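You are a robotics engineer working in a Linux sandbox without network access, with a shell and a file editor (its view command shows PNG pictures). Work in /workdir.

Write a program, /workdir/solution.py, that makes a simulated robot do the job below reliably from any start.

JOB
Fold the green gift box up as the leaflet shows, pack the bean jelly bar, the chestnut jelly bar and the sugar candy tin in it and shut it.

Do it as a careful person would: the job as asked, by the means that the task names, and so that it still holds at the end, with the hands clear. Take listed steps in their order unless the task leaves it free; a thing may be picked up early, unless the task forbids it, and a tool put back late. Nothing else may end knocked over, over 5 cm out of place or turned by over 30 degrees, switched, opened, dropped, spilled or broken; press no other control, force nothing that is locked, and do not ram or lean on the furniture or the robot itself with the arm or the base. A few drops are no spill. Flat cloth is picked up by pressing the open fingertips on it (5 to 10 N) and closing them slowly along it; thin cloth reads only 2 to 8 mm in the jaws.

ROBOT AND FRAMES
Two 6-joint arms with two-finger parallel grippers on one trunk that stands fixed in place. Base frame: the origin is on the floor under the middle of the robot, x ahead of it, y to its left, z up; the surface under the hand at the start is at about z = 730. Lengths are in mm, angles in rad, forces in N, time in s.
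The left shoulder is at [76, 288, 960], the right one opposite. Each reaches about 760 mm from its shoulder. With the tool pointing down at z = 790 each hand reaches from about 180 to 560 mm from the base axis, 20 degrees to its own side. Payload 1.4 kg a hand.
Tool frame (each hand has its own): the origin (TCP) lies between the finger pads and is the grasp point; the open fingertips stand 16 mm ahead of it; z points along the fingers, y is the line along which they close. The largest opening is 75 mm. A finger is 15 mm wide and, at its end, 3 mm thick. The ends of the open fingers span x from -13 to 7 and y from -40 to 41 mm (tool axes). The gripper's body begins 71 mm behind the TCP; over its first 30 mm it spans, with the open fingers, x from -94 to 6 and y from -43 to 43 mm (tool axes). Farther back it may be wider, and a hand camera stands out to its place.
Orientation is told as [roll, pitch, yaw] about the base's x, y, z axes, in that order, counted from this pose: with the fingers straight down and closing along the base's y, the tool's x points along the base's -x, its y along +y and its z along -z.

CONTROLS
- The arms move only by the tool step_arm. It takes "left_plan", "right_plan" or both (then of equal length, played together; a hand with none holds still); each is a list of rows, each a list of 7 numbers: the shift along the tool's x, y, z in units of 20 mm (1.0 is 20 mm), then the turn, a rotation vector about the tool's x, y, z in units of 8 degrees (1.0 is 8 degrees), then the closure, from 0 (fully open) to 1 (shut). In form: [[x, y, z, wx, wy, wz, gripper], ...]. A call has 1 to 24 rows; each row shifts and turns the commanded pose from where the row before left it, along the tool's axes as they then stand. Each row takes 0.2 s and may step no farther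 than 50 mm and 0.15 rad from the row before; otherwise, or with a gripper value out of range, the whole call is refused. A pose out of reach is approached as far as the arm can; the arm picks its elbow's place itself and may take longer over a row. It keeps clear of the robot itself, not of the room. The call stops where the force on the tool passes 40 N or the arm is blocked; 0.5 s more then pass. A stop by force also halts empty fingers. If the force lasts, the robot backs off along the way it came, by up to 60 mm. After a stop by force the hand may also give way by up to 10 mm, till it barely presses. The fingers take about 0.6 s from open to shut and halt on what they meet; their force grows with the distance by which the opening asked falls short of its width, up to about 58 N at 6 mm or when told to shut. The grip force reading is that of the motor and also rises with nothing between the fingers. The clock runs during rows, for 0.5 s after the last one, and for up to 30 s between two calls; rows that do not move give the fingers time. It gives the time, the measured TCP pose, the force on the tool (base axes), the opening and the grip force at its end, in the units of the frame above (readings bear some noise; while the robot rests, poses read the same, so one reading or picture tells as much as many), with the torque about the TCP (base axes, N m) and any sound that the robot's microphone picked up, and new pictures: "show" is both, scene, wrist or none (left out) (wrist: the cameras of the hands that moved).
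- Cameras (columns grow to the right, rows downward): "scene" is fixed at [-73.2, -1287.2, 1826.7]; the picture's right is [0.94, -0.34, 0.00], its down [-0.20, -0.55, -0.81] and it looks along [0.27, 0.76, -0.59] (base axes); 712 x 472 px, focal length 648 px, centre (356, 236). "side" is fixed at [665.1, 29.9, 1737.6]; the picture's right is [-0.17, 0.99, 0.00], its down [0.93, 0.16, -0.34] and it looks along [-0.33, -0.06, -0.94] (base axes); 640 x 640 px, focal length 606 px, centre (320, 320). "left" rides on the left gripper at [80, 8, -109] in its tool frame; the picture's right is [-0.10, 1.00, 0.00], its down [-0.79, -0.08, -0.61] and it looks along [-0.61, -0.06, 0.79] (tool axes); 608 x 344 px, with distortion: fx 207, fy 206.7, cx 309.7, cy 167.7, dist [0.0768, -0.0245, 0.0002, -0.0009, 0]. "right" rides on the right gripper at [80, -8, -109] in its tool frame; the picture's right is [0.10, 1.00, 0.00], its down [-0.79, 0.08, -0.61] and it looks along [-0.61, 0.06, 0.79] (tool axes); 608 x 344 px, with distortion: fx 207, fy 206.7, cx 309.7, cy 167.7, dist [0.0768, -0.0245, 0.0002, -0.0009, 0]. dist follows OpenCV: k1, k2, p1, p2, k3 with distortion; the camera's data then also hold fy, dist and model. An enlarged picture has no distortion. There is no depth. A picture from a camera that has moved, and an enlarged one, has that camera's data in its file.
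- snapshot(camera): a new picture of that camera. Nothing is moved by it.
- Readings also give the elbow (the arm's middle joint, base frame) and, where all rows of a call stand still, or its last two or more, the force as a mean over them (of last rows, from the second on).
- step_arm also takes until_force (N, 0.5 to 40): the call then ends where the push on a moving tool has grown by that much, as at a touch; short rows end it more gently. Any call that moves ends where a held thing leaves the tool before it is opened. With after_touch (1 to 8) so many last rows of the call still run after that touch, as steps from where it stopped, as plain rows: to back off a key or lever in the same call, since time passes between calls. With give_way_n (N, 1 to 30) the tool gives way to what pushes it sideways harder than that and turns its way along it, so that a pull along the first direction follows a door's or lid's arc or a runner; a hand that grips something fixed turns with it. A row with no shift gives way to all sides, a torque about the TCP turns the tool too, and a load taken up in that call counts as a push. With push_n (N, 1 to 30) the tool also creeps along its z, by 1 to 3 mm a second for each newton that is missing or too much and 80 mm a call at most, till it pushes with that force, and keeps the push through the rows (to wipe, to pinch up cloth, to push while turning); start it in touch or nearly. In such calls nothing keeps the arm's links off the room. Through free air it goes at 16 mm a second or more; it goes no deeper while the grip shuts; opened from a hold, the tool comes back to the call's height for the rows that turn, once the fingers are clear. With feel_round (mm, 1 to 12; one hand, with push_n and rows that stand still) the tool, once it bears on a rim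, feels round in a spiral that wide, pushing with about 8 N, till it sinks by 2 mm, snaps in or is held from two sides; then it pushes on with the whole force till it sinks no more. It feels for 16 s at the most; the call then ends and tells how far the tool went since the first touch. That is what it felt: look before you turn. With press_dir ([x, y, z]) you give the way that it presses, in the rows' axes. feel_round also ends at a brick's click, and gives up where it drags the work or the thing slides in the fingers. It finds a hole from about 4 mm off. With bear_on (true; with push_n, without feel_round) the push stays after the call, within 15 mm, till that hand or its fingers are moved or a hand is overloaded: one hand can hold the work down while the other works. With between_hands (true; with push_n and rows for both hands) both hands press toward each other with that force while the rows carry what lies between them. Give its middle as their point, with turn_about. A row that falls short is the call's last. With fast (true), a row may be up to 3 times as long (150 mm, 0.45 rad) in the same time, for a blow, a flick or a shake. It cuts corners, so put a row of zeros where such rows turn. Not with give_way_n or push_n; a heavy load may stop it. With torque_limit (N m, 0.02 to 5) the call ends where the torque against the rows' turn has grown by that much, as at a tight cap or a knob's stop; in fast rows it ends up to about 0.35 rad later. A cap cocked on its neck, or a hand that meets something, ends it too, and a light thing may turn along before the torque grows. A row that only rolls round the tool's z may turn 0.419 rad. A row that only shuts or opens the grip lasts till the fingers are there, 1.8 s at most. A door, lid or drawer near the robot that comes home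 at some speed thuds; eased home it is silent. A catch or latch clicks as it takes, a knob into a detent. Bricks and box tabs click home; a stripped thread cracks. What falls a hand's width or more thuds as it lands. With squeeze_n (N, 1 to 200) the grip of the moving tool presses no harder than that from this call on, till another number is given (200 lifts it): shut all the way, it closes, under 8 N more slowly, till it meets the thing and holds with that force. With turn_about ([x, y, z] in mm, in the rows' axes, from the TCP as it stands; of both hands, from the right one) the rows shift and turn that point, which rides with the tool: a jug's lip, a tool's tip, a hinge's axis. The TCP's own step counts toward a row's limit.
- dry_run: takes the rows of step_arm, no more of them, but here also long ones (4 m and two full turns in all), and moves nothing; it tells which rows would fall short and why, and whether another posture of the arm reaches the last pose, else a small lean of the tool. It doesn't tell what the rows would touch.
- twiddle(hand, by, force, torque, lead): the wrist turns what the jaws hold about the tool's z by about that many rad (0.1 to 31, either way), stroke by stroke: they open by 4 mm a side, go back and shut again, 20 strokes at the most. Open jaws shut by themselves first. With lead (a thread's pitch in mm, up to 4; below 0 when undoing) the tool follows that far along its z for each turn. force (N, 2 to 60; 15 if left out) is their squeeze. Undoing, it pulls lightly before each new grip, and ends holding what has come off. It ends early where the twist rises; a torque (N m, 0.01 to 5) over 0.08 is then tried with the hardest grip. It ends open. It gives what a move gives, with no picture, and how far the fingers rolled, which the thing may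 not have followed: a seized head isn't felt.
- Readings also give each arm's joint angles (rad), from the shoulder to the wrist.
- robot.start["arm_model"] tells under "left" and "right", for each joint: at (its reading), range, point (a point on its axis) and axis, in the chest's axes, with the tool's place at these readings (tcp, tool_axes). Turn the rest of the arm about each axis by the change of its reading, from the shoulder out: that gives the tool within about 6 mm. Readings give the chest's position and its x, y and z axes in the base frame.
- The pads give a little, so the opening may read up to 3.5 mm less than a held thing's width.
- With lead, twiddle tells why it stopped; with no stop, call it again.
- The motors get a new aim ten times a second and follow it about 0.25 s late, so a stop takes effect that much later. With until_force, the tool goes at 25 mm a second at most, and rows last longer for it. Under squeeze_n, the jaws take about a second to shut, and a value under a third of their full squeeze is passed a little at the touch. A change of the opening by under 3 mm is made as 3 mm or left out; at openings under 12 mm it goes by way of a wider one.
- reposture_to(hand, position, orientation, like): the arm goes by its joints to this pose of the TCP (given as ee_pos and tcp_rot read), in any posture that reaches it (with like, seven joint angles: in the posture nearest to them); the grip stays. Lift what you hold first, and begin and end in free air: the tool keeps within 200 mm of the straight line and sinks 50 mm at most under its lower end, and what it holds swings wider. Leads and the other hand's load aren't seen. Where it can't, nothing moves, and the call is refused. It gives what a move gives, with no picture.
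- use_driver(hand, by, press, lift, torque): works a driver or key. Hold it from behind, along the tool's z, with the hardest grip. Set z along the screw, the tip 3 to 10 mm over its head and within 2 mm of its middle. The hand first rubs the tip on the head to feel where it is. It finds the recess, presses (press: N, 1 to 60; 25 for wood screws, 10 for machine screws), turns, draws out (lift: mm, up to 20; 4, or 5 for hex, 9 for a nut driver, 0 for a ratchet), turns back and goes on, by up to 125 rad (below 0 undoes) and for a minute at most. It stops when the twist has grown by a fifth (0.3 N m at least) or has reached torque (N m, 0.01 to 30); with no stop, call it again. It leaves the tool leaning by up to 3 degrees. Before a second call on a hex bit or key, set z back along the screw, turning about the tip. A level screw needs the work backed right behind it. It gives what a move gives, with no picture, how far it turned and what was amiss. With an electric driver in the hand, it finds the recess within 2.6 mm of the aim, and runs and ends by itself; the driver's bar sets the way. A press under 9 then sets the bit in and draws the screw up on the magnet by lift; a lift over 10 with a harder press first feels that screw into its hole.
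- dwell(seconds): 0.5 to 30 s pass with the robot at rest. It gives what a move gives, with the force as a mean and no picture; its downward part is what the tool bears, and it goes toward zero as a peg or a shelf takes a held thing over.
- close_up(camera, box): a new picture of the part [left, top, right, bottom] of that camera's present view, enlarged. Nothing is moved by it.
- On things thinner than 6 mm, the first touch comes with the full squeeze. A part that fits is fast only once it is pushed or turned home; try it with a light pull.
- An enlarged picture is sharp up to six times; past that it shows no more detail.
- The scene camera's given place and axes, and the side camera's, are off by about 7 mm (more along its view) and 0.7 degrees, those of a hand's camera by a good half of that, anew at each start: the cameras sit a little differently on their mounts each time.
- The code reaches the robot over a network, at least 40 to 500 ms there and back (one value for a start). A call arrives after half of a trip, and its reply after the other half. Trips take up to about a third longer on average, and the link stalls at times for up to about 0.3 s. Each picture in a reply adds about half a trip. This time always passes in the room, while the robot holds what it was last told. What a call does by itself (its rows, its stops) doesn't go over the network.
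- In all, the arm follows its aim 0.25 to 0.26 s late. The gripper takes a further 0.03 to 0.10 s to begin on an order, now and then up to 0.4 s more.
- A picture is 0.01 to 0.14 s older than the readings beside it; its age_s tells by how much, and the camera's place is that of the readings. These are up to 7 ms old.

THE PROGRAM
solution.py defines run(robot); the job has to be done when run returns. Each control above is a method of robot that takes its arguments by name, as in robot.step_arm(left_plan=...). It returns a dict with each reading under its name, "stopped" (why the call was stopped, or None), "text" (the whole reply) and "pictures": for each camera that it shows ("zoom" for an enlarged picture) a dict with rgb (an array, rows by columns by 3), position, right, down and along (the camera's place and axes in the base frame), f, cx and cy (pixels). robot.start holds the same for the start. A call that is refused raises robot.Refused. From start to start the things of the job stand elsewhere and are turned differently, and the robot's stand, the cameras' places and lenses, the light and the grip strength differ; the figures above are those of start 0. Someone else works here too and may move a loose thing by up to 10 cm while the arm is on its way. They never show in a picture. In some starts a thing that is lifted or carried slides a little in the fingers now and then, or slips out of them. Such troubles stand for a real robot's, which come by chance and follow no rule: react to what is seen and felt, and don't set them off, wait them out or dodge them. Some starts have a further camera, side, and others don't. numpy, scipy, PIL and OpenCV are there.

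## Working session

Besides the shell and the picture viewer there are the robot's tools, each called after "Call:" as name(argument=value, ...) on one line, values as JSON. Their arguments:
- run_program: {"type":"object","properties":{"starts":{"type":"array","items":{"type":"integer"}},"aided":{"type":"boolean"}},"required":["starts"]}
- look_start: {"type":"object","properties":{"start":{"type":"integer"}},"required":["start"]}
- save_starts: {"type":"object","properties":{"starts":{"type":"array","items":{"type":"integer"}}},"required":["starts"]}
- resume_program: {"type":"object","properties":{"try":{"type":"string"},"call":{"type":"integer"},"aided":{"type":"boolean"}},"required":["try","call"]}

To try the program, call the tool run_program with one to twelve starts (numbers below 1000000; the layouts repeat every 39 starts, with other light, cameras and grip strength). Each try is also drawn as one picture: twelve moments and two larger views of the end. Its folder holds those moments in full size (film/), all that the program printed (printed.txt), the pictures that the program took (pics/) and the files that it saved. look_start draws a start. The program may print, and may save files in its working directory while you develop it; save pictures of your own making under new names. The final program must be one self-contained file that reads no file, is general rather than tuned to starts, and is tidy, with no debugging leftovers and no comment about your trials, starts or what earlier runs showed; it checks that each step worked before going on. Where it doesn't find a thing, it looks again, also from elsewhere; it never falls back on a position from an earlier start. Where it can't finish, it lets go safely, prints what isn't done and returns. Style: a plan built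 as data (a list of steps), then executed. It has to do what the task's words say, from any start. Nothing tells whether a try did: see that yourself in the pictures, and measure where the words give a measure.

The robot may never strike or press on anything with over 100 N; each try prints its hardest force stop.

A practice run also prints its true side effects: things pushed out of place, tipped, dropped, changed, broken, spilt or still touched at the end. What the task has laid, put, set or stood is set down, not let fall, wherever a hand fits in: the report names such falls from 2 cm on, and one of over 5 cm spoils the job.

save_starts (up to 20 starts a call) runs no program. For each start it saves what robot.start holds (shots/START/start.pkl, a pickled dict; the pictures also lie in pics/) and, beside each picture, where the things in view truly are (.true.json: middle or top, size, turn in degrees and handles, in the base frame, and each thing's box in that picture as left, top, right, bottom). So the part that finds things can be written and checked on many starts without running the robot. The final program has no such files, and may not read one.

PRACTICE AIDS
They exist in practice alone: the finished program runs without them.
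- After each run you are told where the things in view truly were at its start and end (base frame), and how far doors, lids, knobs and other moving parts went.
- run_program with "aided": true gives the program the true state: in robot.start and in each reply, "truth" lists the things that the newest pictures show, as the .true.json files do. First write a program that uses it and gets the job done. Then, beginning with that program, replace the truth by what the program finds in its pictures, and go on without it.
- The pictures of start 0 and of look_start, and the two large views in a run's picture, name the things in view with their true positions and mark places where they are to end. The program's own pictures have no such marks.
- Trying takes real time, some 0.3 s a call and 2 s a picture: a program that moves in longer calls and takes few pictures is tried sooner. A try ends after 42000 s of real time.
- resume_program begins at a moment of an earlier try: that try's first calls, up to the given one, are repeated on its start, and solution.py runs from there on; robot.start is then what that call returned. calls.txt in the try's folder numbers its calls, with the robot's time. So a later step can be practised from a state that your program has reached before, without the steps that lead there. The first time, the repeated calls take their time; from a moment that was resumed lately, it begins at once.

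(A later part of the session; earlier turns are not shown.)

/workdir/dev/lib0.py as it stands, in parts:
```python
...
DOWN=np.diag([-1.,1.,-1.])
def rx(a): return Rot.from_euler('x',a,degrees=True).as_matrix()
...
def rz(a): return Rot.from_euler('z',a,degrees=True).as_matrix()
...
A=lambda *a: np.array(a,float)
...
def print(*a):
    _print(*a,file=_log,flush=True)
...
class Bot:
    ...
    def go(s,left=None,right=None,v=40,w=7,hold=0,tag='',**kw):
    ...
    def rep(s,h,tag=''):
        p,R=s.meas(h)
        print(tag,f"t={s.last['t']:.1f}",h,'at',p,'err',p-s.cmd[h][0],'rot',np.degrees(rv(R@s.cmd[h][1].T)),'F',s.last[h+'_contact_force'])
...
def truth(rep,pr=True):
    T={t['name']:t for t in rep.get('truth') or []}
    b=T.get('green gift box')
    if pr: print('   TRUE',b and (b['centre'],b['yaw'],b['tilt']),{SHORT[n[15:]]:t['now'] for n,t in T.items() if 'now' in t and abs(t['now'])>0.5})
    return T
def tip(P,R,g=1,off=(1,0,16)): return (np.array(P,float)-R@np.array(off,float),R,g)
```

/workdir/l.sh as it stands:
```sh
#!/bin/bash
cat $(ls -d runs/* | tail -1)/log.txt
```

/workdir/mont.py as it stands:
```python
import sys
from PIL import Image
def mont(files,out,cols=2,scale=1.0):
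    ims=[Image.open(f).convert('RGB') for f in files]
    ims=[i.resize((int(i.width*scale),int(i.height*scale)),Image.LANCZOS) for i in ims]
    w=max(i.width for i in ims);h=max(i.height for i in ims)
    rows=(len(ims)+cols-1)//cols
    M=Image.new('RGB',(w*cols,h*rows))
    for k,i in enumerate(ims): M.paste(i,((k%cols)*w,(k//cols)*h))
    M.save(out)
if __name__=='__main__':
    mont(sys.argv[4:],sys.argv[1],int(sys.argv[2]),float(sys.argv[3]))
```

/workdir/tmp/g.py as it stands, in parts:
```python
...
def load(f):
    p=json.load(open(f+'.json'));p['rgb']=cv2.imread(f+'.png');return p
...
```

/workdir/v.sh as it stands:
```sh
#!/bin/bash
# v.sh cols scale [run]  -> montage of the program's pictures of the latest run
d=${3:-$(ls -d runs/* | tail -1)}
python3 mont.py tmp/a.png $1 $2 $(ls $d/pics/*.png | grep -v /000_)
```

```bash
cd /workdir; ./l.sh; ./v.sh 4 0.55
```

```text
   TRUE ([393.0, 41.0, 731.0], -78.0, 0) {}
 t=2.5 left at [387.7  75.  772. ] err [0.8 0.4 1.5] rot [-0.  -0.5 -0.1] F [-2.4, 1.4, -0.1]
 t=2.5 right at [ 423.8 -101.4  770.9] err [-0.4 -0.3  0.9] rot [-0.1 -0.  -0.1] F [-0.2, 0.0, 0.0]
 t=3.8 left at [388.2  74.5 757.3] err [ 1.3 -0.1  1.8] rot [-0.  -0.5 -0.1] F [0.9, 0.2, 0.5]
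 t=3.8 right at [ 424.8 -100.8  757.9] err [0.6 0.3 2.9] rot [ 0.1 -0.3 -0.1] F [2.6, 0.3, -1.0]
 t=5.2 left at [387.9  74.6 753.5] err [ 1. -0.  3.] rot [-0.  -0.5 -0.1] F [-0.8, 0.8, 2.0]
 t=5.2 right at [ 424.7 -101.1  753.2] err [ 0.5 -0.   3.2] rot [ 0.1 -0.3 -0.1] F [-0.3, 0.3, 0.9]
 t=6.6 left at [388.   74.9 752.8] err [1.1 0.3 7.3] rot [-0.  -0.5 -0. ] F [-1.5, 0.8, 3.4]
 t=6.6 right at [ 424.1 -101.   747.4] err [-0.1  0.1  2.4] rot [ 0.  -0.2 -0.1] F [-0.5, 0.8, 0.9]
 t=7.9 left at [387.9  74.4 751.9] err [ 1.  -0.2 11.4] rot [-0.  -0.4 -0. ] F [-1.4, 1.9, 5.6]
 t=7.9 right at [ 424.9 -101.3  744.6] err [ 0.7 -0.2  4.6] rot [ 0.1 -0.3 -0.1] F [-1.1, -1.3, 2.6]
 t=9.3 left at [387.6  74.1 751. ] err [ 0.7 -0.5 15.5] rot [-0.5  0.   0.1] F [-2.8, 2.2, 7.2]
 t=9.3 right at [ 424.8 -101.1  744.3] err [ 0.6 -0.   9.3] rot [ 0.3 -0.2 -0.2] F [-2.2, -0.8, 3.8]
 t=10.6 left at [387.5  74.3 750.1] err [ 0.6 -0.3 19.6] rot [-1.   0.3  0.1] F [-2.3, 3.1, 10.5]
 t=10.6 right at [ 424.5 -100.9  744.8] err [0.3 0.2 1.8] rot [ 0.3 -0.2 -0.1] F [-0.2, -0.6, 0.2]
 t=12.2 right at [422.4 -92.  745. ] err [ 0.3 -0.7  2. ] rot [ 0.1 -0.1 -0. ] F [-0.1, -0.7, 0.6]
 t=13.8 right at [421.1 -84.4 744.8] err [ 0.6 -0.9  1.8] rot [ 0.3 -0.1 -0. ] F [-0.9, -1.0, 1.3]
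 t=15.3 right at [420.7 -83.1 744.9] err [ 1.9 -7.4  1.9] rot [-0.6 -0.1 -0.3] F [-1.7, -3.3, 1.4]
   TRUE ([393.0, 41.0, 731.0], -78.0, 0) {}
15 t=17.4 right at [418.3 -82.5 747.2] err [-0.2 -8.4 -6.1] rot [-1.2  0.2 -0.1] F [0.0, -1.5, 0.3]
   TRUE ([393.0, 41.0, 731.0], -78.0, 0) {}
30 t=19.6 right at [417.1 -74.4 756.1] err [-0.7 -3.4 -4.9] rot [-0.8  0.  -0.1] F [0.4, -0.3, -0.6]
   TRUE ([393.0, 41.0, 731.0], -78.0, 0) {}
60 t=21.9 right at [414.6 -62.7 760.1] err [-0.8 -3.2 -4.9] rot [-0.7  0.1 -0.1] F [-0.8, -0.3, -0.1]
   TRUE ([393.0, 41.0, 731.0], -78.0, 0) {}
90 t=24.4 right at [413.3 -46.2 765.1] err [ 1.2 -2.3  0.1] rot [-0.3 -0.4 -0.1] F [-0.4, 0.2, 0.3]
   TRUE ([393.0, 41.0, 731.0], -78.0, 0) {}
 t=26.9 right at [ 426.  -110.9  761.9] err [-0.3 -0.  -3.1] rot [-0.2  0.1 -0.1] F [2.6, 0.2, -0.5]
   TRUE ([393.0, 41.0, 731.0], -79.0, 0) {}
   TRUE ([393.0, 40.0, 731.0], -79.0, 0) {}
```

View /workdir/tmp/a.png

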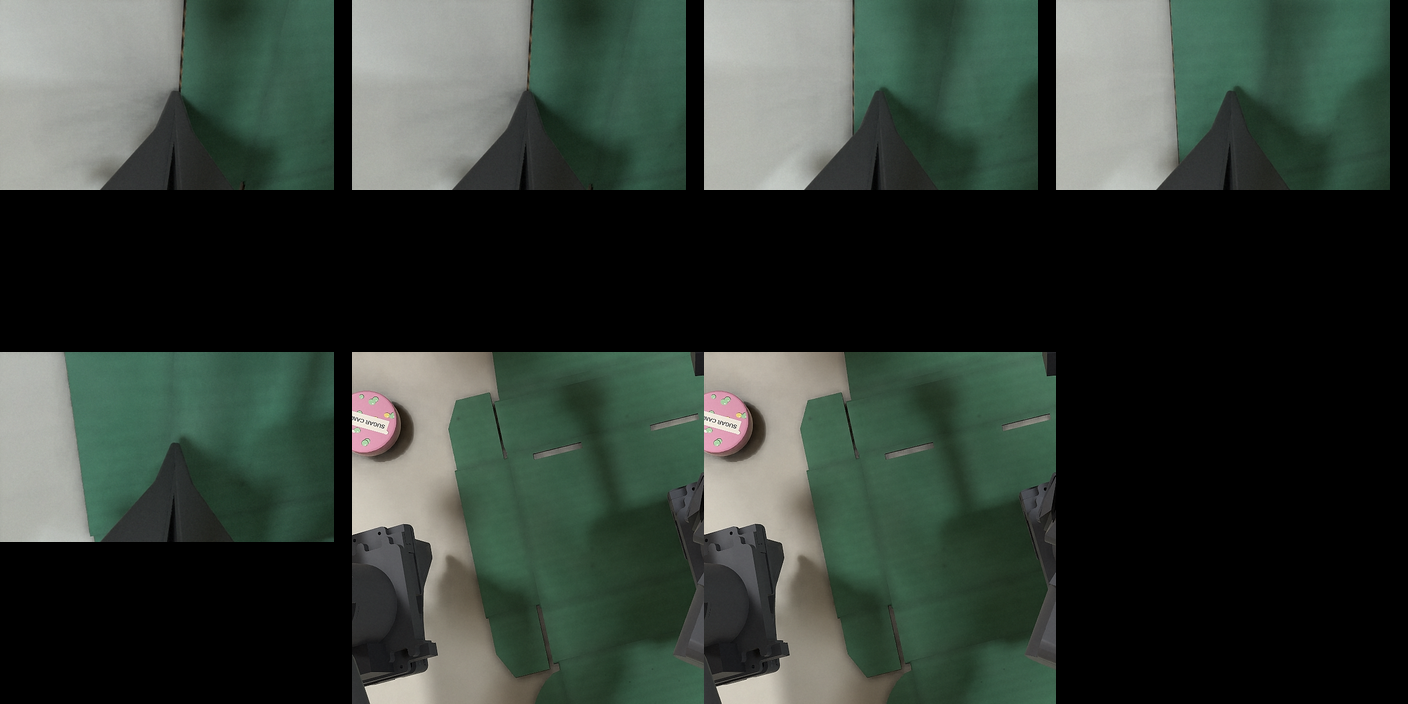

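```bash
cd /workdir; cat > dev/e2.py <<'E'
def run(robot):
    b=Bot(robot);T=truth(robot.start);bx=T['green gift box'];B=rz(bx['yaw']+90);o=A(*bx['centre'][:2],730)
    W=lambda u,v,z:o+B@A(u,v,z)
    RL=B@rx(-15)@DOWN
    look=lambda:truth(robot.close_up(camera='right',box=[160,70,440,228]))
    b.go(left=tip(W(0,40,25),RL),right=tip(W(0,-140,25),B@DOWN))
    b.go(left=tip(W(0,40,-22),RL),v=10)
    for tilt,g in((0,1),(15,0.5),(35,0.5)):
        print('---',tilt,g)
        RR=B@rx(tilt)@DOWN
        tp=lambda v,z:tip(W(0,v,z),RR,g,(1,-37.5*(1-g),16))
        b.go(right=tp(-140,25))
        b.go(right=[tp(-140,-5),tp(-108,-4)],v=6)
        for z in(5,12,20):
            b.go(right=tp(-108+z*z/82,z),v=3);look()
        b.go(right=tp(-145,25),v=10);look()
E
cat dev/lib0.py dev/e2.py > solution.py
```

```text
(no output)
```

Call:
run_program(starts=[17], aided=true)

```text
start 17: the program ran to its end; ended at 39 s after 32 calls; force stops 0; side effects: sweets box is still touched; picture: runs/007_start17/film.png
truly, at the start (base frame, mm): green gift box middle [393.0, 41.0, 731.0], turned -78.0 degrees; bean jelly bar middle [400.0, 340.0, 739.0], turned -83.0 degrees; green gift box inside top [394.0, 41.0, 733.0], turned -78.0 degrees; chestnut jelly bar middle [511.0, 240.0, 739.0], turned -125.0 degrees; sugar candy tin middle [324.0, -154.0, 739.0], turned -108.0 degrees; green gift box inner wall middle [268.0, 15.0, 731.0], turned to -0.0 degrees (shut 90.0, open 0.0); green gift box wall top middle [291.0, 20.0, 731.0], turned to -0.0 degrees (shut 90.0, open 0.0); green gift box front wall middle [315.0, 25.0, 731.0], turned to -0.0 degrees (shut 90.0, open 0.0); green gift box right front ear middle [333.0, -75.0, 731.0], turned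 to -0.0 degrees (shut 90.0, open 0.0); green gift box left side middle [372.0, 141.0, 731.0], turned to 0.0 degrees (shut 90.0, open 0.0); green gift box left back ear middle [450.0, 157.0, 731.0], turned to 0.0 degrees (shut 90.0, open 0.0); green gift box left front ear middle [293.0, 124.0, 731.0], turned to -0.0 degrees (shut 90.0, open 0.0); green gift box right side middle [413.0, -59.0, 731.0], turned to 0.0 degrees (shut 90.0, open 0.0); green gift box left lid wing middle [528.0, 162.0, 731.0], turned to 0.0 degrees (shut 90.0, open 0.0); green gift box back wall middle [471.0, 57.0, 731.0], turned to -0.0 degrees (shut 90.0, open 0.0); green gift box right back ear middle [491.0, -43.0, 731.0], turned to 0.0 degrees (shut 90.0, open 0.0)
truly, at the end (base frame, mm): green gift box middle [392.0, 40.0, 731.0], turned -79.0 degrees; bean jelly bar middle [400.0, 340.0, 739.0], turned -83.0 degrees; green gift box inside top [394.0, 40.0, 733.0], turned -79.0 degrees; chestnut jelly bar middle [511.0, 240.0, 739.0], turned -125.0 degrees; sugar candy tin middle [324.0, -154.0, 739.0], turned -108.0 degrees; green gift box left side middle [373.0, 140.0, 732.0], turned to 0.1 degrees (shut 90.0, open 0.0); green gift box right side middle [412.0, -60.0, 731.0], turned to -0.0 degrees (shut 90.0, open 0.0); green gift box left back ear middle [450.0, 155.0, 732.0], turned to 0.0 degrees (shut 90.0, open 0.0); green gift box back wall middle [470.0, 55.0, 732.0], turned to 0.0 degrees (shut 90.0, open 0.0); green gift box right back ear middle [489.0, -45.0, 732.0], turned to 0.0 degrees (shut 90.0, open 0.0); green gift box right front ear middle [332.0, -76.0, 732.0], turned to -0.0 degrees (shut 90.0, open 0.0); green gift box left front ear middle [293.0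, 125.0, 732.0], turned to 0.0 degrees (shut 90.0, open 0.0); green gift box front wall middle [314.0, 25.0, 732.0], turned to 0.0 degrees (shut 90.0, open 0.0); green gift box wall top middle [290.0, 20.0, 732.0], turned to -0.0 degrees (shut 90.0, open 0.0); green gift box left lid wing middle [528.0, 160.0, 732.0], turned to 0.0 degrees (shut 90.0, open 0.0); green gift box inner wall middle [267.0, 16.0, 732.0], turned to -0.0 degrees (shut 90.0, open 0.0)
truly, parts that move: green gift box inner wall turns from 90 (shut) to 0 (open) degrees: -0 at the start, -0 to -0 on the way, -0 at the end; green gift box wall top turns from 90 (shut) to 0 (open) degrees: -0 at the start, -0 to -0 on the way, -0 at the end; green gift box front wall turns from 90 (shut) to 0 (open) degrees: -0 at the start, -0 to -0 on the way, 0 at the end; green gift box right front ear turns from 90 (shut) to 0 (open) degrees: -0 at the start, -0 to -0 on the way, -0 at the end; green gift box left side turns from 90 (shut) to 0 (open) degrees: 0 at the start, 0 to 0.1 on the way, 0.1 at the end; green gift box left back ear turns from 90 (shut) to 0 (open) degrees: 0 at the start, 0 to 0 on the way, 0 at the end; green gift box left front ear turns from 90 (shut) to 0 (open) degrees: -0 at the start, -0 to -0 on the way, 0 at the end; green gift box right side turns from 90 (shut) to 0 (open) degrees: 0 at the start, 0 to 4.3 on the way, -0 at the end
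```

```bash
cd /workdir; ./l.sh; ./v.sh 4 0.55
```

```text
   TRUE ([393.0, 41.0, 731.0], -78.0, 0) {}
 t=1.9 left at [386.4  85.9 770.5] err [1.6 1.5 0. ] rot [ 0.3 -0.1 -0. ] F [-1.4, 0.7, 0.9]
 t=1.9 right at [422.2 -94.6 773.4] err [-0.9  1.1  2.4] rot [-0.2  0.2  0. ] F [-5.8, -3.5, 0.8]
 t=3.8 left at [386.5  84.  749. ] err [ 1.7 -0.4 25.5] rot [-1.2  0.5  0.1] F [-1.2, 3.4, 13.9]
--- 0 1
 t=4.8 right at [423.2 -95.  773.7] err [0.1 0.7 2.7] rot [-0.1 -0.  -0.1] F [-1.3, 0.0, 0.3]
 t=7.8 right at [420.2 -77.8 746.9] err [  3.8 -13.4   4.9] rot [-1.8 -0.4 -0. ] F [0.4, -1.8, 1.8]
 t=9.4 right at [420.  -77.9 747.4] err [  3.6 -13.8  -3.6] rot [-1.8 -0.3 -0. ] F [0.8, -2.9, -0.3]
   TRUE ([393.0, 41.0, 731.0], -78.0, 0) {}
 t=11.1 right at [419.9 -77.7 750.2] err [  3.8 -15.   -7.8] rot [-2.2 -0.2 -0. ] F [2.2, -2.6, -2.0]
   TRUE ([393.0, 41.0, 731.0], -79.0, 0) {'RS': 3.5}
 t=12.9 right at [415.  -62.6 763.1] err [-0.4 -2.9 -2.9] rot [-0.7 -0.1  0.3] F [-0.5, -0.1, -1.3]
   TRUE ([393.0, 41.0, 731.0], -79.0, 0) {}
 t=15.0 right at [ 423.9 -101.8  768.6] err [-0.2 -1.2 -2.4] rot [-0.7  0.   0. ] F [1.3, 0.6, -1.9]
   TRUE ([393.0, 41.0, 731.0], -79.0, 0) {}
--- 15 0.5
 t=16.8 right at [418.9 -83.  773.2] err [-1.3 -0.9 -2.1] rot [-0.3  0.3 -0.2] F [1.4, 0.3, -0.6]
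 t=19.9 right at [416.6 -61.7 750.5] err [  3.1 -10.9   4.2] rot [-1.4 -0.5 -0.4] F [-1.3, -2.6, 1.7]
 t=21.4 right at [416.9 -61.7 752.5] err [  3.4 -11.2  -2.8] rot [-1.4 -0.3 -0.4] F [-0.4, -3.2, -0.7]
   TRUE ([393.0, 40.0, 731.0], -79.0, 0) {'RS': 2.7}
 t=23.2 right at [416.4 -61.5 753.9] err [  3.2 -12.5  -8.4] rot [-2.  -0.4 -0.2] F [0.4, -2.2, -2.0]
   TRUE ([392.0, 40.0, 731.0], -79.0, 0) {'RS': 4.3}
 t=25.0 right at [412.1 -49.3 766.7] err [-0.4 -3.3 -3.6] rot [-0.9 -0.1 -0.1] F [1.0, 0.7, -1.5]
   TRUE ([392.0, 40.0, 731.0], -79.0, 0) {'RS': 0.8}
 t=27.1 right at [420.4 -87.  772.7] err [-0.8 -0.  -2.6] rot [-0.4  0.1 -0.2] F [1.3, 1.3, -1.0]
   TRUE ([392.0, 40.0, 731.0], -79.0, 0) {'RS': 0.8}
--- 35 0.5
 t=28.8 right at [422.2 -89.3 781.1] err [0.4 0.4 2.2] rot [-0.3 -0.3 -0.3] F [-1.2, -0.2, 0.7]
 t=31.8 right at [421.2 -68.  753.9] err [ 6.1 -9.6  4. ] rot [-0.8 -0.5 -0.7] F [-3.0, -4.9, 3.2]
 t=33.3 right at [419.7 -68.4 754.6] err [  4.6 -10.3  -4.3] rot [-1.4 -0.5 -0.5] F [1.5, -3.6, -0.1]
   TRUE ([392.0, 40.0, 731.0], -79.0, 0) {}
 t=35.1 right at [414.  -59.2 761.7] err [-0.8 -2.5 -4.2] rot [-0.9  0.   0.2] F [0.1, 0.6, -0.7]
   TRUE ([392.0, 40.0, 731.0], -79.0, 0) {}
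 t=36.8 right at [413.2 -57.2 768.8] err [-0.9 -3.6 -5.1] rot [-1.   0.2 -0. ] F [0.4, 0.6, -0.2]
   TRUE ([392.0, 40.0, 731.0], -79.0, 0) {}
 t=38.9 right at [421.3 -95.6 775.9] err [-1.5 -1.  -3. ] rot [-0.4  0.5 -0. ] F [0.4, -0.3, -1.5]
   TRUE ([392.0, 40.0, 731.0], -79.0, 0) {}
```

View /workdir/tmp/a.png

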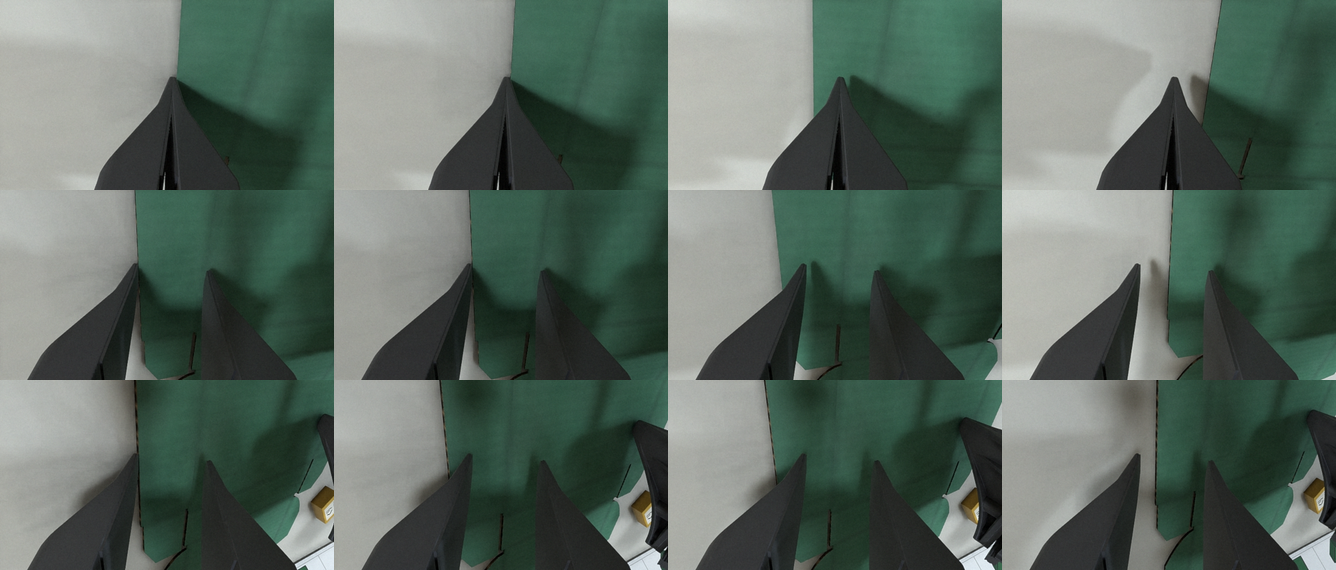

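```bash
cd /workdir; cat > dev/e2.py <<'E'
def run(robot):
    b=Bot(robot);T=truth(robot.start);bx=T['green gift box'];B=rz(bx['yaw']+90);o=A(*bx['centre'][:2],730)
    W=lambda u,v,z:o+B@A(u,v,z)
    RL=B@rx(-15)@DOWN
    look=lambda:truth(robot.close_up(camera='right',box=[160,70,440,228]))
    b.go(left=tip(W(0,50,25),RL),right=tip(W(0,-140,25),B@DOWN))
    b.go(left=[tip(W(0,50,-10),RL),tip(W(0,40,-40),RL)],v=10)
    for tilt,g,v0 in((10,1,-88),(15,0.3,-88),(15,0.3,-75)):
        print('---',tilt,g)
        RR=B@rx(tilt)@DOWN
        tp=lambda v,z:tip(W(0,v,z),RR,g,(1,-37.5*(1-g),16))
        b.go(right=tp(-140,25))
        b.go(right=[tp(-140,-5),tp(v0,-6)],v=6)
        for z in(8,16,24,32):
            b.go(right=tp(v0,z),v=3);look()
        b.go(right=tp(-145,25),v=10);look()
E
cat dev/lib0.py dev/e2.py > solution.py
```

```text
(no output)
```

Call:
run_program(starts=[17], aided=true)

```text
start 17: the program ran to its end; ended at 48 s after 38 calls; force stops 0; side effects: sweets box is still touched; picture: runs/008_start17/film.png
truly, at the start (base frame, mm): green gift box middle [393.0, 41.0, 731.0], turned -78.0 degrees; bean jelly bar middle [400.0, 340.0, 739.0], turned -83.0 degrees; green gift box inside top [394.0, 41.0, 733.0], turned -78.0 degrees; chestnut jelly bar middle [511.0, 240.0, 739.0], turned -125.0 degrees; sugar candy tin middle [324.0, -154.0, 739.0], turned -108.0 degrees; green gift box inner wall middle [268.0, 15.0, 731.0], turned to -0.0 degrees (shut 90.0, open 0.0); green gift box wall top middle [291.0, 20.0, 731.0], turned to -0.0 degrees (shut 90.0, open 0.0); green gift box front wall middle [315.0, 25.0, 731.0], turned to -0.0 degrees (shut 90.0, open 0.0); green gift box right front ear middle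 [333.0, -75.0, 731.0], turned to -0.0 degrees (shut 90.0, open 0.0); green gift box left side middle [372.0, 141.0, 731.0], turned to 0.0 degrees (shut 90.0, open 0.0); green gift box left back ear middle [450.0, 157.0, 731.0], turned to 0.0 degrees (shut 90.0, open 0.0); green gift box left front ear middle [293.0, 124.0, 731.0], turned to -0.0 degrees (shut 90.0, open 0.0); green gift box right side middle [413.0, -59.0, 731.0], turned to 0.0 degrees (shut 90.0, open 0.0); green gift box left lid wing middle [528.0, 162.0, 731.0], turned to 0.0 degrees (shut 90.0, open 0.0); green gift box back wall middle [471.0, 57.0, 731.0], turned to -0.0 degrees (shut 90.0, open 0.0); green gift box right back ear middle [491.0, -43.0, 731.0], turned to 0.0 degrees (shut 90.0, open 0.0)
truly, at the end (base frame, mm): green gift box middle [392.0, 39.0, 731.0], turned -79.0 degrees; bean jelly bar middle [400.0, 340.0, 739.0], turned -83.0 degrees; green gift box inside top [393.0, 39.0, 733.0], turned -79.0 degrees; chestnut jelly bar middle [511.0, 240.0, 739.0], turned -125.0 degrees; sugar candy tin middle [324.0, -154.0, 739.0], turned -108.0 degrees; green gift box left side middle [373.0, 139.0, 732.0], turned to 1.3 degrees (shut 90.0, open 0.0); green gift box right side middle [411.0, -61.0, 732.0], turned to 0.0 degrees (shut 90.0, open 0.0); green gift box left back ear middle [451.0, 154.0, 732.0], turned to 0.2 degrees (shut 90.0, open 0.0); green gift box right back ear middle [488.0, -46.0, 732.0], turned to 0.0 degrees (shut 90.0, open 0.0); green gift box right front ear middle [331.0, -76.0, 732.0], turned to -0.0 degrees (shut 90.0, open 0.0); green gift box left front ear middle [293.0, 124.0, 732.0], turned to 0.0 degrees (shut 90.0, open 0.0); green gift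 box back wall middle [470.0, 54.0, 732.0], turned to 0.4 degrees (shut 90.0, open 0.0); green gift box front wall middle [313.0, 24.0, 732.0], turned to 0.3 degrees (shut 90.0, open 0.0); green gift box wall top middle [290.0, 20.0, 732.0], turned to -0.1 degrees (shut 90.0, open 0.0); green gift box left lid wing middle [529.0, 158.0, 732.0], turned to 0.3 degrees (shut 90.0, open 0.0); green gift box inner wall middle [267.0, 15.0, 732.0], turned to -0.0 degrees (shut 90.0, open 0.0)
truly, parts that move: green gift box inner wall turns from 90 (shut) to 0 (open) degrees: -0 at the start, -0 to -0 on the way, -0 at the end; green gift box wall top turns from 90 (shut) to 0 (open) degrees: -0 at the start, -0.1 to -0 on the way, -0.1 at the end; green gift box front wall turns from 90 (shut) to 0 (open) degrees: -0 at the start, -0 to 0.5 on the way, 0.3 at the end; green gift box right front ear turns from 90 (shut) to 0 (open) degrees: -0 at the start, -0.1 to -0 on the way, -0 at the end; green gift box left side turns from 90 (shut) to 0 (open) degrees: 0 at the start, 0 to 3.3 on the way, 1.3 at the end; green gift box left back ear turns from 90 (shut) to 0 (open) degrees: 0 at the start, 0 to 0.2 on the way, 0.2 at the end; green gift box left front ear turns from 90 (shut) to 0 (open) degrees: -0 at the start, -0 to -0 on the way, 0 at the end; green gift box right side turns from 90 (shut) to 0 (open) degrees: 0 at the start, 0 to 10.2 on the way, 0 at the end
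```

```bash
cd /workdir; ./l.sh; ./v.sh 5 0.5
```

```text
   TRUE ([393.0, 41.0, 731.0], -78.0, 0) {}
 t=1.9 left at [384.6  94.3 771.1] err [1.9 0.1 0.6] rot [ 0.1 -0.4 -0.1] F [-2.0, 1.0, 0.6]
 t=1.9 right at [422.5 -96.2 773.1] err [-0.6 -0.5  2.1] rot [ 0.  -0.1 -0.2] F [-6.4, -3.4, 0.9]
 t=4.3 left at [384.7  91.6 745.2] err [-0.1  7.2 39.7] rot [ 0.4  2.  -0. ] F [-3.0, 8.6, 25.2]
--- 10 1
 t=5.4 right at [422.  -98.9 768.8] err [-1.7 -0.4 -2. ] rot [-0.5  0.6 -0.3] F [2.6, 1.0, -1.0]
 t=9.0 right at [421.1 -78.  746.2] err [  8.2 -30.4   6.4] rot [-5.1 -0.8 -0.5] F [-1.2, -7.0, 4.4]
 t=10.7 right at [421.3 -78.2 747.4] err [  8.4 -30.6  -6.4] rot [-5.1 -0.8 -0.5] F [4.7, -5.5, -0.5]
   TRUE ([392.0, 40.0, 731.0], -79.0, 0) {}
 t=12.4 right at [421.3 -77.8 751.4] err [  8.4 -30.2 -10.4] rot [-5.5 -1.  -0.4] F [2.4, -5.4, -2.7]
   TRUE ([392.0, 40.0, 731.0], -79.0, 0) {'RS': 5.0}
 t=14.1 right at [420.6 -77.7 757.1] err [  7.7 -30.1 -12.7] rot [-5.5 -1.  -0.3] F [3.2, -5.4, -2.5]
   TRUE ([392.0, 40.0, 733.0], -79.0, 1) {'RS': 8.4, 'LS': 1.1}
 t=15.8 right at [420.2 -77.2 765. ] err [  7.3 -29.6 -12.8] rot [-5.6 -0.9 -0.2] F [2.2, -5.4, -2.7]
   TRUE ([392.0, 40.0, 736.0], -79.0, 3) {'RS': 9.6, 'LS': 3.2, 'BW': 1.0}
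 t=18.2 right at [ 423.5 -104.5  768.5] err [-1.2 -1.2 -2.3] rot [-0.6  0.3 -0.1] F [5.6, 2.3, -1.7]
   TRUE ([392.0, 40.0, 731.0], -79.0, 0) {'LS': 1.2}
--- 15 0.3
 t=19.5 right at [416.7 -77.1 773.3] err [-2.  -2.1 -3.9] rot [-0.4  0.5 -0. ] F [-0.6, -0.2, -1.5]
 t=23.1 right at [415.3 -52.5 750.6] err [  7.4 -28.4   4.4] rot [-4.9 -1.  -0.5] F [-3.0, -9.0, 5.4]
 t=24.9 right at [415.6 -52.3 752. ] err [  7.7 -28.2  -8.2] rot [-4.9 -1.  -0.5] F [3.1, -5.3, -1.5]
   TRUE ([392.0, 40.0, 731.0], -79.0, 0) {'LS': 1.2}
 t=26.6 right at [415.3 -52.1 755.5] err [  7.4 -28.  -12.7] rot [-5.4 -1.1 -0.3] F [2.9, -4.8, -2.8]
   TRUE ([392.0, 40.0, 731.0], -79.0, 0) {'RS': 5.1, 'LS': 1.2}
 t=28.3 right at [415.3 -51.9 761.5] err [  7.4 -27.8 -14.7] rot [-5.4 -1.1 -0.3] F [2.7, -4.2, -3.2]
   TRUE ([392.0, 40.0, 733.0], -79.0, 1) {'RS': 8.3, 'LS': 1.4}
 t=30.1 right at [415.  -51.7 769.4] err [  7.1 -27.6 -14.8] rot [-5.4 -1.1 -0.2] F [2.1, -4.4, -2.3]
   TRUE ([392.0, 40.0, 736.0], -79.0, 3) {'RS': 8.8, 'LS': 3.3, 'BW': 1.1}
 t=32.4 right at [417.7 -80.  774.3] err [-2.  -0.1 -2.9] rot [-0.5  0.3 -0.1] F [2.2, 0.8, -1.3]
   TRUE ([392.0, 39.0, 731.0], -79.0, 0) {'LS': 1.3}
--- 15 0.3
 t=33.7 right at [418.3 -77.  775.7] err [-0.4 -2.  -1.5] rot [-0.4  0.2 -0.1] F [-0.7, -0.3, 1.0]
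 t=37.7 right at [415.6 -50.8 750.2] err [ 10.4 -39.4   4. ] rot [-7.2 -1.5 -0.6] F [-2.0, -10.8, 5.4]
 t=39.5 right at [415.7 -50.9 750.9] err [ 10.5 -39.5  -9.3] rot [-7.2 -1.5 -0.6] F [0.8, -8.5, -0.6]
   TRUE ([392.0, 39.0, 731.0], -79.0, 0) {'LS': 1.3}
 t=41.2 right at [416.1 -51.  753.9] err [ 10.9 -39.6 -14.3] rot [-7.1 -1.3 -0.6] F [3.1, -7.6, -1.8]
   TRUE ([392.0, 39.0, 731.0], -79.0, 0) {'RS': 3.9, 'LS': 1.3}
 t=42.9 right at [415.8 -50.8 761. ] err [ 10.6 -39.4 -15.2] rot [-7.1 -1.3 -0.5] F [2.2, -7.6, -2.4]
   TRUE ([392.0, 39.0, 733.0], -79.0, 1) {'RS': 8.7, 'LS': 1.3}
 t=44.6 right at [415.5 -50.1 768.9] err [ 10.3 -38.7 -15.3] rot [-7.3 -1.3 -0.5] F [2.3, -6.2, -2.5]
   TRUE ([392.0, 39.0, 736.0], -79.0, 3) {'RS': 10.2, 'LS': 3.0, 'BW': 1.0}
 t=47.4 right at [418.2 -80.1 774.9] err [-1.5 -0.2 -2.3] rot [-0.4  0.2 -0.1] F [-0.4, 0.8, -0.7]
   TRUE ([392.0, 39.0, 731.0], -79.0, 0) {'LS': 1.3}
```

View /workdir/tmp/a.png

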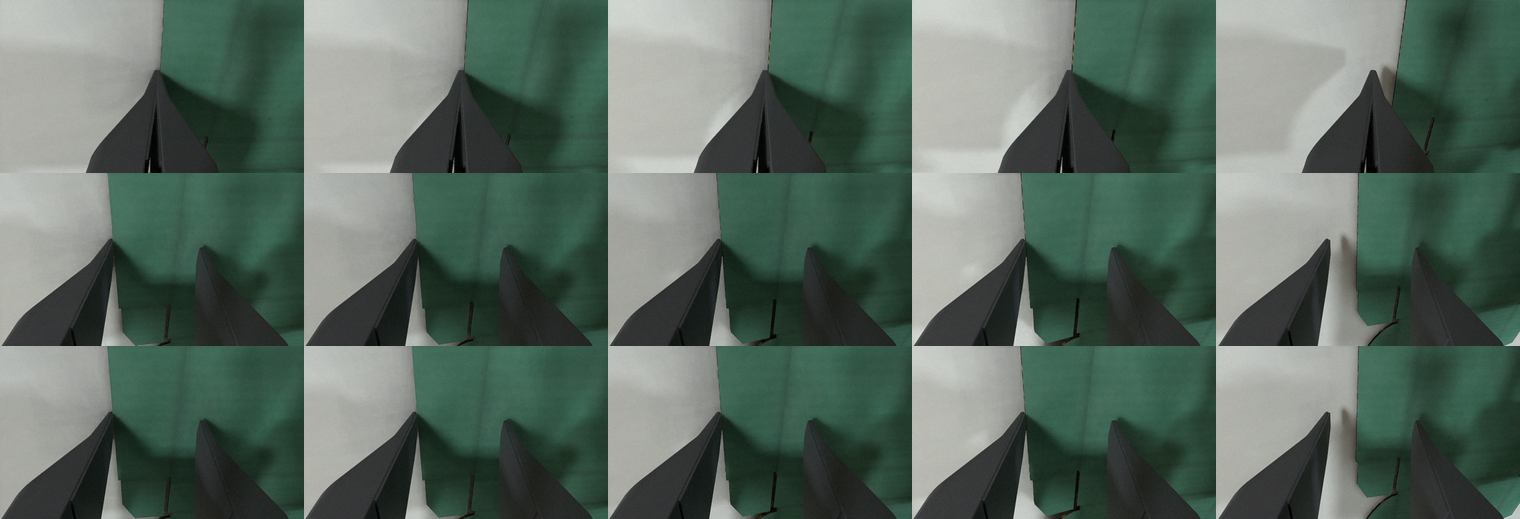

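```bash
cd /workdir; cat > dev/e2.py <<'E'
def run(robot):
    b=Bot(robot);T=truth(robot.start);bx=T['green gift box'];B=rz(bx['yaw']+90);o=A(*bx['centre'][:2],730)
    W=lambda u,v,z:o+B@A(u,v,z)
    RL=B@rx(-35)@DOWN
    look=lambda:truth(robot.close_up(camera='right',box=[110,20,490,235]))
    b.go(left=tip(W(0,-30,25),RL),right=tip(W(0,-140,25),B@DOWN))
    b.go(left=[tip(W(0,-30,-10),RL),tip(W(0,-35,-30),RL)],v=10)
    RR=B@rx(15)@DOWN
    tp=lambda v,z:tip(W(0,v,z),RR,1)
    b.go(right=tp(-140,25))
    b.go(right=[tp(-140,-5),tp(-85,-6)],v=6)
    for v,z in((-85,20),(-83,30),(-80,36),(-75,36),(-70,30),(-130,15),(-70,22),(-130,22),(-60,25),(-130,25),(-48,20),(-130,25)):
        b.go(right=tp(v,z),v=5);look()
    b.rep('left')
    robot.dwell(seconds=10);look()
    robot.dwell(seconds=30);look()
E
cat dev/lib0.py dev/e2.py > solution.py
```

```text
(no output)
```

Call:
run_program(starts=[17], aided=true)

```text
start 17: the program ran to its end; ended at 89 s after 32 calls; force stops 0; side effects: sweets box is still touched; picture: runs/009_start17/film.png
truly, at the start (base frame, mm): green gift box middle [393.0, 41.0, 731.0], turned -78.0 degrees; bean jelly bar middle [400.0, 340.0, 739.0], turned -83.0 degrees; green gift box inside top [394.0, 41.0, 733.0], turned -78.0 degrees; chestnut jelly bar middle [511.0, 240.0, 739.0], turned -125.0 degrees; sugar candy tin middle [324.0, -154.0, 739.0], turned -108.0 degrees; green gift box inner wall middle [268.0, 15.0, 731.0], turned to -0.0 degrees (shut 90.0, open 0.0); green gift box wall top middle [291.0, 20.0, 731.0], turned to -0.0 degrees (shut 90.0, open 0.0); green gift box front wall middle [315.0, 25.0, 731.0], turned to -0.0 degrees (shut 90.0, open 0.0); green gift box right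 front ear middle [333.0, -75.0, 731.0], turned to -0.0 degrees (shut 90.0, open 0.0); green gift box left side middle [372.0, 141.0, 731.0], turned to 0.0 degrees (shut 90.0, open 0.0); green gift box left back ear middle [450.0, 157.0, 731.0], turned to 0.0 degrees (shut 90.0, open 0.0); green gift box left front ear middle [293.0, 124.0, 731.0], turned to -0.0 degrees (shut 90.0, open 0.0); green gift box right side middle [413.0, -59.0, 731.0], turned to 0.0 degrees (shut 90.0, open 0.0); green gift box left lid wing middle [528.0, 162.0, 731.0], turned to 0.0 degrees (shut 90.0, open 0.0); green gift box back wall middle [471.0, 57.0, 731.0], turned to -0.0 degrees (shut 90.0, open 0.0); green gift box right back ear middle [491.0, -43.0, 731.0], turned to 0.0 degrees (shut 90.0, open 0.0)
truly, at the end (base frame, mm): green gift box middle [404.0, 20.0, 731.0], turned -79.0 degrees; bean jelly bar middle [400.0, 340.0, 739.0], turned -83.0 degrees; green gift box inside top [406.0, 20.0, 733.0], turned -79.0 degrees; chestnut jelly bar middle [511.0, 240.0, 739.0], turned -125.0 degrees; sugar candy tin middle [324.0, -154.0, 739.0], turned -108.0 degrees; green gift box right side middle [424.0, -80.0, 731.0], turned to 0.0 degrees (shut 90.0, open 0.0); green gift box back wall middle [482.0, 36.0, 732.0], turned to 0.0 degrees (shut 90.0, open 0.0); green gift box right front ear middle [344.0, -96.0, 732.0], turned to 0.0 degrees (shut 90.0, open 0.0); green gift box right back ear middle [502.0, -64.0, 732.0], turned to 0.0 degrees (shut 90.0, open 0.0); green gift box front wall middle [326.0, 4.0, 732.0], turned to 0.0 degrees (shut 90.0, open 0.0); green gift box left side middle [384.0, 120.0, 732.0], turned to 0.0 degrees (shut 90.0, open 0.0); green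 gift box wall top middle [302.0, 0.0, 732.0], turned to -0.0 degrees (shut 90.0, open 0.0); green gift box left back ear middle [462.0, 135.0, 732.0], turned to 0.0 degrees (shut 90.0, open 0.0); green gift box lid middle [555.0, 50.0, 732.0], turned to -0.0 degrees (shut 90.0, open 0.0); green gift box left front ear middle [304.0, 104.0, 732.0], turned to 0.0 degrees (shut 90.0, open 0.0); green gift box inner wall middle [279.0, -5.0, 732.0], turned to 0.0 degrees (shut 90.0, open 0.0)
truly, parts that move: green gift box inner wall turns from 90 (shut) to 0 (open) degrees: -0 at the start, -0 to -0 on the way, 0 at the end; green gift box wall top turns from 90 (shut) to 0 (open) degrees: -0 at the start, -0 to -0 on the way, -0 at the end; green gift box front wall turns from 90 (shut) to 0 (open) degrees: -0 at the start, -0 to -0 on the way, 0 at the end; green gift box right front ear turns from 90 (shut) to 0 (open) degrees: -0 at the start, -0 to -0 on the way, 0 at the end; green gift box left side turns from 90 (shut) to 0 (open) degrees: 0 at the start, 0 to 0 on the way, 0 at the end; green gift box left back ear turns from 90 (shut) to 0 (open) degrees: 0 at the start, 0 to 0 on the way, 0 at the end; green gift box left front ear turns from 90 (shut) to 0 (open) degrees: -0 at the start, -0 to -0 on the way, 0 at the end; green gift box right side turns from 90 (shut) to 0 (open) degrees: 0 at the start, 0 to 0 on the way, 0 at the end
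```

```bash
cd /workdir; ./l.sh; ./v.sh 5 0.5
```

```text
   TRUE ([393.0, 41.0, 731.0], -78.0, 0) {}
 t=2.1 left at [399.5  20.5 770. ] err [ 1.2 -0.3  1.9] rot [ 0.1 -0.6 -0.1] F [-0.8, 0.9, 0.1]
 t=2.1 right at [421.7 -95.5 773. ] err [-1.4  0.2  2. ] rot [ 0.  -0.1 -0.3] F [-5.2, -3.0, 0.6]
 t=4.3 left at [405.9   5.5 753. ] err [  6.6 -10.4  39.9] rot [-5.9  0.4 -1.3] F [-2.1, 5.4, 15.3]
 t=5.6 right at [423.3 -99.6 768.8] err [-0.6  0.2 -1.7] rot [-0.3  0.1 -0.2] F [3.4, 1.2, -1.1]
 t=9.4 right at [418.4 -53.  748.9] err [ 5.9 -7.   9.4] rot [-1.  -1.1 -0.2] F [-0.9, -1.9, 1.7]
 t=11.4 right at [413.1 -49.7 761.1] err [ 0.6 -3.7 -4.4] rot [-0.7 -0.  -0. ] F [1.0, 1.1, -2.3]
   TRUE ([402.0, 23.0, 731.0], -78.0, 0) {}
 t=13.1 right at [411.5 -48.  769.9] err [-0.6 -4.  -5.6] rot [-0.8  0.1 -0.1] F [0.5, -0.4, -0.9]
   TRUE ([402.0, 23.0, 731.0], -78.0, 0) {}
 t=14.6 right at [411.4 -45.  776.1] err [-0.1 -3.9 -5.4] rot [-0.8  0.1 -0.1] F [0.3, 0.1, -0.9]
   TRUE ([402.0, 23.0, 731.0], -78.0, 0) {}
 t=15.9 right at [410.2 -39.2 778.3] err [-0.2 -3.  -3.2] rot [-0.6 -0.  -0.1] F [-0.2, -0.4, 0.2]
   TRUE ([403.0, 23.0, 731.0], -78.0, 0) {}
 t=17.4 right at [410.9 -34.7 777.4] err [ 1.5 -3.4  1.9] rot [-0.3 -0.4 -0.1] F [-2.2, -0.8, -0.4]
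   TRUE ([403.0, 23.0, 731.0], -78.0, 0) {}
 t=21.1 right at [421.8 -92.1 758.4] err [-0.1 -2.1 -2.1] rot [-0.4  0.2 -0.2] F [1.3, 1.1, 0.5]
   TRUE ([403.0, 23.0, 731.0], -78.0, 0) {}
 t=25.0 right at [409.9 -32.7 768.8] err [ 0.5 -1.4  1.3] rot [ 0.2 -0.1  0. ] F [-1.6, -1.9, -0.1]
   TRUE ([403.0, 23.0, 731.0], -78.0, 0) {}
 t=28.8 right at [421.7 -91.9 764.4] err [-0.2 -1.9 -3.1] rot [-0.4  0.1 -0.2] F [-3.7, -0.3, 1.4]
   TRUE ([403.0, 22.0, 731.0], -78.0, 0) {}
 t=32.9 right at [407.5 -22.9 772.3] err [ 0.2 -1.4  1.8] rot [ 0.3 -0.1 -0. ] F [-2.1, -1.9, 0.5]
   TRUE ([403.0, 22.0, 731.0], -78.0, 0) {}
 t=37.0 right at [421.2 -92.  767.4] err [-0.7 -2.  -3.1] rot [-0.4  0.2 -0.2] F [0.8, 1.0, -0.9]
   TRUE ([403.0, 22.0, 731.0], -78.0, 0) {}
 t=41.5 right at [405.6 -10.9 767.4] err [ 0.8 -1.1  1.9] rot [ 0.5 -0.  -0.1] F [-3.4, -2.5, 1.1]
   TRUE ([403.0, 22.0, 731.0], -78.0, 0) {}
 t=46.1 right at [422.4 -91.  767.6] err [ 0.5 -1.  -2.9] rot [-0.4  0.  -0.2] F [1.5, 1.5, -1.7]
   TRUE ([403.0, 22.0, 731.0], -78.0, 0) {}
 t=46.1 left at [406.8   3.2 753.2] err [  7.5 -12.7  40.1] rot [-6.4  0.1 -1.5] F [-2.2, 4.5, 13.9]
   TRUE ([404.0, 21.0, 731.0], -78.0, 0) {}
   TRUE ([404.0, 20.0, 731.0], -79.0, 0) {}
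```

View /workdir/tmp/a.png

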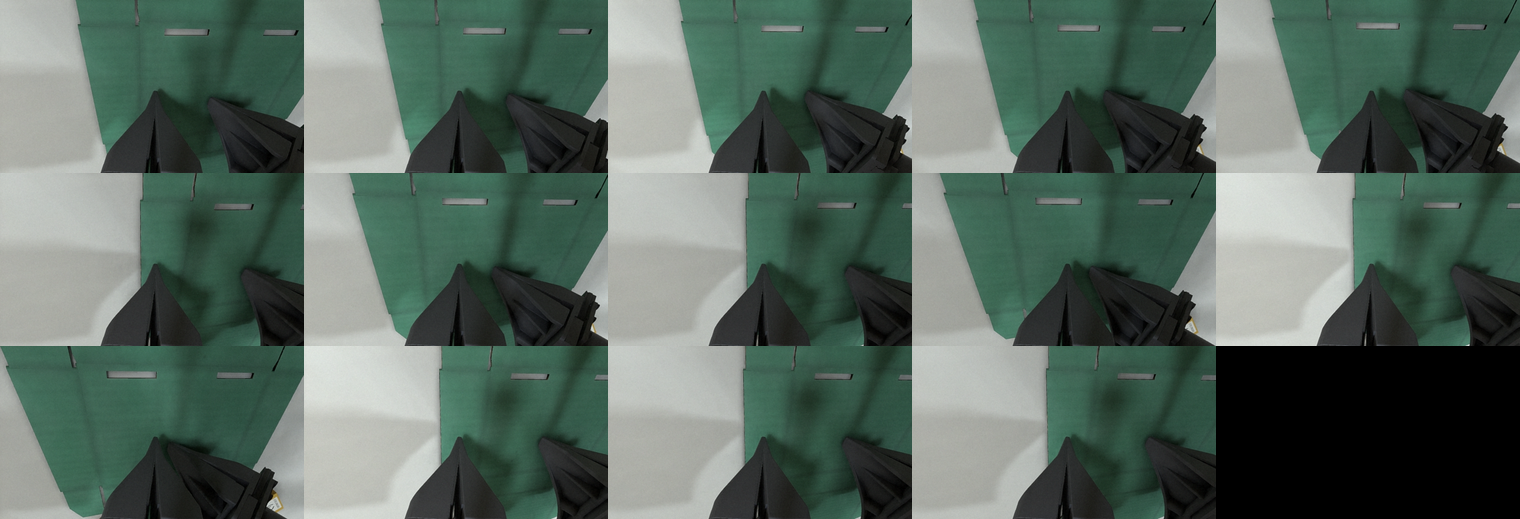

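```bash
cd /workdir; cat > tmp/k.py <<'E'
import pickle,numpy as np
np.set_printoptions(precision=2,suppress=True,linewidth=170)
for s in (0,1,2,5,10,17):
  st=pickle.load(open(f'shots/{s}/start.pkl','rb'))
  for h in('left','right'):
    m=st['arm_model'][h];P=np.array(m['point']);Ax=np.array(m['axis']);q=np.array(m['at']);R=np.array(m['tool_axes']);t=np.array(m['tcp'])
    n=Ax[1];e=np.cross(n,[0,0,1.])
    d=lambda v:np.array([v@e,v[2]])
    up=d(P[3]-P[1]);fo=d(P[4]-P[3])
    a5=Ax[5];dn=np.cross(n,a5)
    Wp=P[5]+a5*((P[6]-P[5])@a5)
    ang=lambda v:np.arctan2(v[0],v[1])
    print(s,h,P[0],'sh',d(P[1]-P[0]),'L',np.round([np.linalg.norm(up),np.linalg.norm(fo)],2),'w',np.array([(Wp-P[4])@a5,(Wp-P[4])@dn,(Wp-P[4])@n]),'tcp',R@(t-Wp),R.T@(t-Wp),
      'off',np.degrees([np.arctan2(e[1],e[0])-Ax[0][2]*q[0],ang(up)-q[1],ang(fo)-q[1]-q[3],ang(d(dn))%(2*np.pi)-q[1]-q[3]-q[4]]))
E
python3 tmp/k.py
```

```text
0 left [ 60.  300.  -40.9] sh [20.02 40.9 ] L [263.98 252.25] w [ 0.02 74.04  0.08] tcp [ 44.04  -0.08 166.31] [ 47.96  -0.07 165.22] off [ -0.    -0.01 -13.76  -0.  ]
0 right [  60.  -300.   -40.9] sh [20.04 40.9 ] L [264.03 252.28] w [ -0.03 -74.05   0.01] tcp [ 44.04  -0.02 166.3 ] [ 47.93  -0.02 165.22] off [  -0.01   -0.02  -13.75 -180.  ]
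1 left [ 60.  300.  -40.9] sh [19.97 40.9 ] L [264.   252.31] w [-0.01 74.05 -0.03] tcp [ 44.04  -0.01 166.28] [ 44.93  -0.01 166.04] off [  0.     0.01 -13.76   0.  ]
1 right [  60.  -300.   -40.9] sh [19.96 40.9 ] L [263.98 252.15] w [ -0.09 -73.99  -0.03] tcp [ 43.99  -0.03 166.32] [ 44.82  -0.03 166.09] off [ -0.     0.01 -13.77 180.  ]
2 left [ 60.  300.  -40.9] sh [20.03 40.9 ] L [264.04 252.24] w [ 0.02 74.01 -0.03] tcp [ 44.07   0.07 166.24] [ 44.42   0.07 166.15] off [  0.    -0.   -13.75   0.  ]
2 right [  60.  -300.   -40.9] sh [19.97 40.9 ] L [264.08 252.21] w [ -0.02 -74.09  -0.01] tcp [ 44.02   0.06 166.23] [ 46.07   0.05 165.67] off [  -0.      0.01  -13.75 -180.  ]
5 left [ 60.  300.  -40.9] sh [20.02 40.9 ] L [264.01 252.25] w [ 0.01 73.92  0.01] tcp [ 43.98  -0.03 166.33] [ 44.31  -0.02 166.24] off [ -0.    -0.   -13.74   0.01]
5 right [  60.  -300.   -40.9] sh [20.02 40.9 ] L [264.01 252.28] w [  0.05 -74.08  -0.  ] tcp [ 43.97   0.02 166.29] [ 42.87   0.02 166.58] off [  -0.      0.    -13.76 -179.99]
10 left [ 60.  300.  -40.9] sh [20.01 40.9 ] L [263.96 252.22] w [-0.02 73.94  0.07] tcp [ 43.95   0.04 166.36] [ 45.34   0.05 165.98] off [ -0.     0.   -13.77  -0.  ]
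10 right [  60.  -300.   -40.9] sh [19.94 40.9 ] L [264.07 252.17] w [ -0.04 -73.98  -0.05] tcp [ 44.02  -0.04 166.33] [ 47.6   -0.04 165.34] off [   0.      0.01  -13.75 -180.  ]
17 left [ 60.  300.  -40.9] sh [19.97 40.9 ] L [264.   252.25] w [-0.05 73.99  0.04] tcp [ 43.96   0.02 166.26] [ 44.29   0.02 166.17] off [  0.     0.01 -13.76   0.  ]
17 right [  60.  -300.   -40.9] sh [20.02 40.9 ] L [264.01 252.27] w [ -0.05 -74.02  -0.  ] tcp [ 44.07  -0.03 166.32] [ 43.63  -0.03 166.43] off [   0.     -0.02  -13.76 -180.  ]
```

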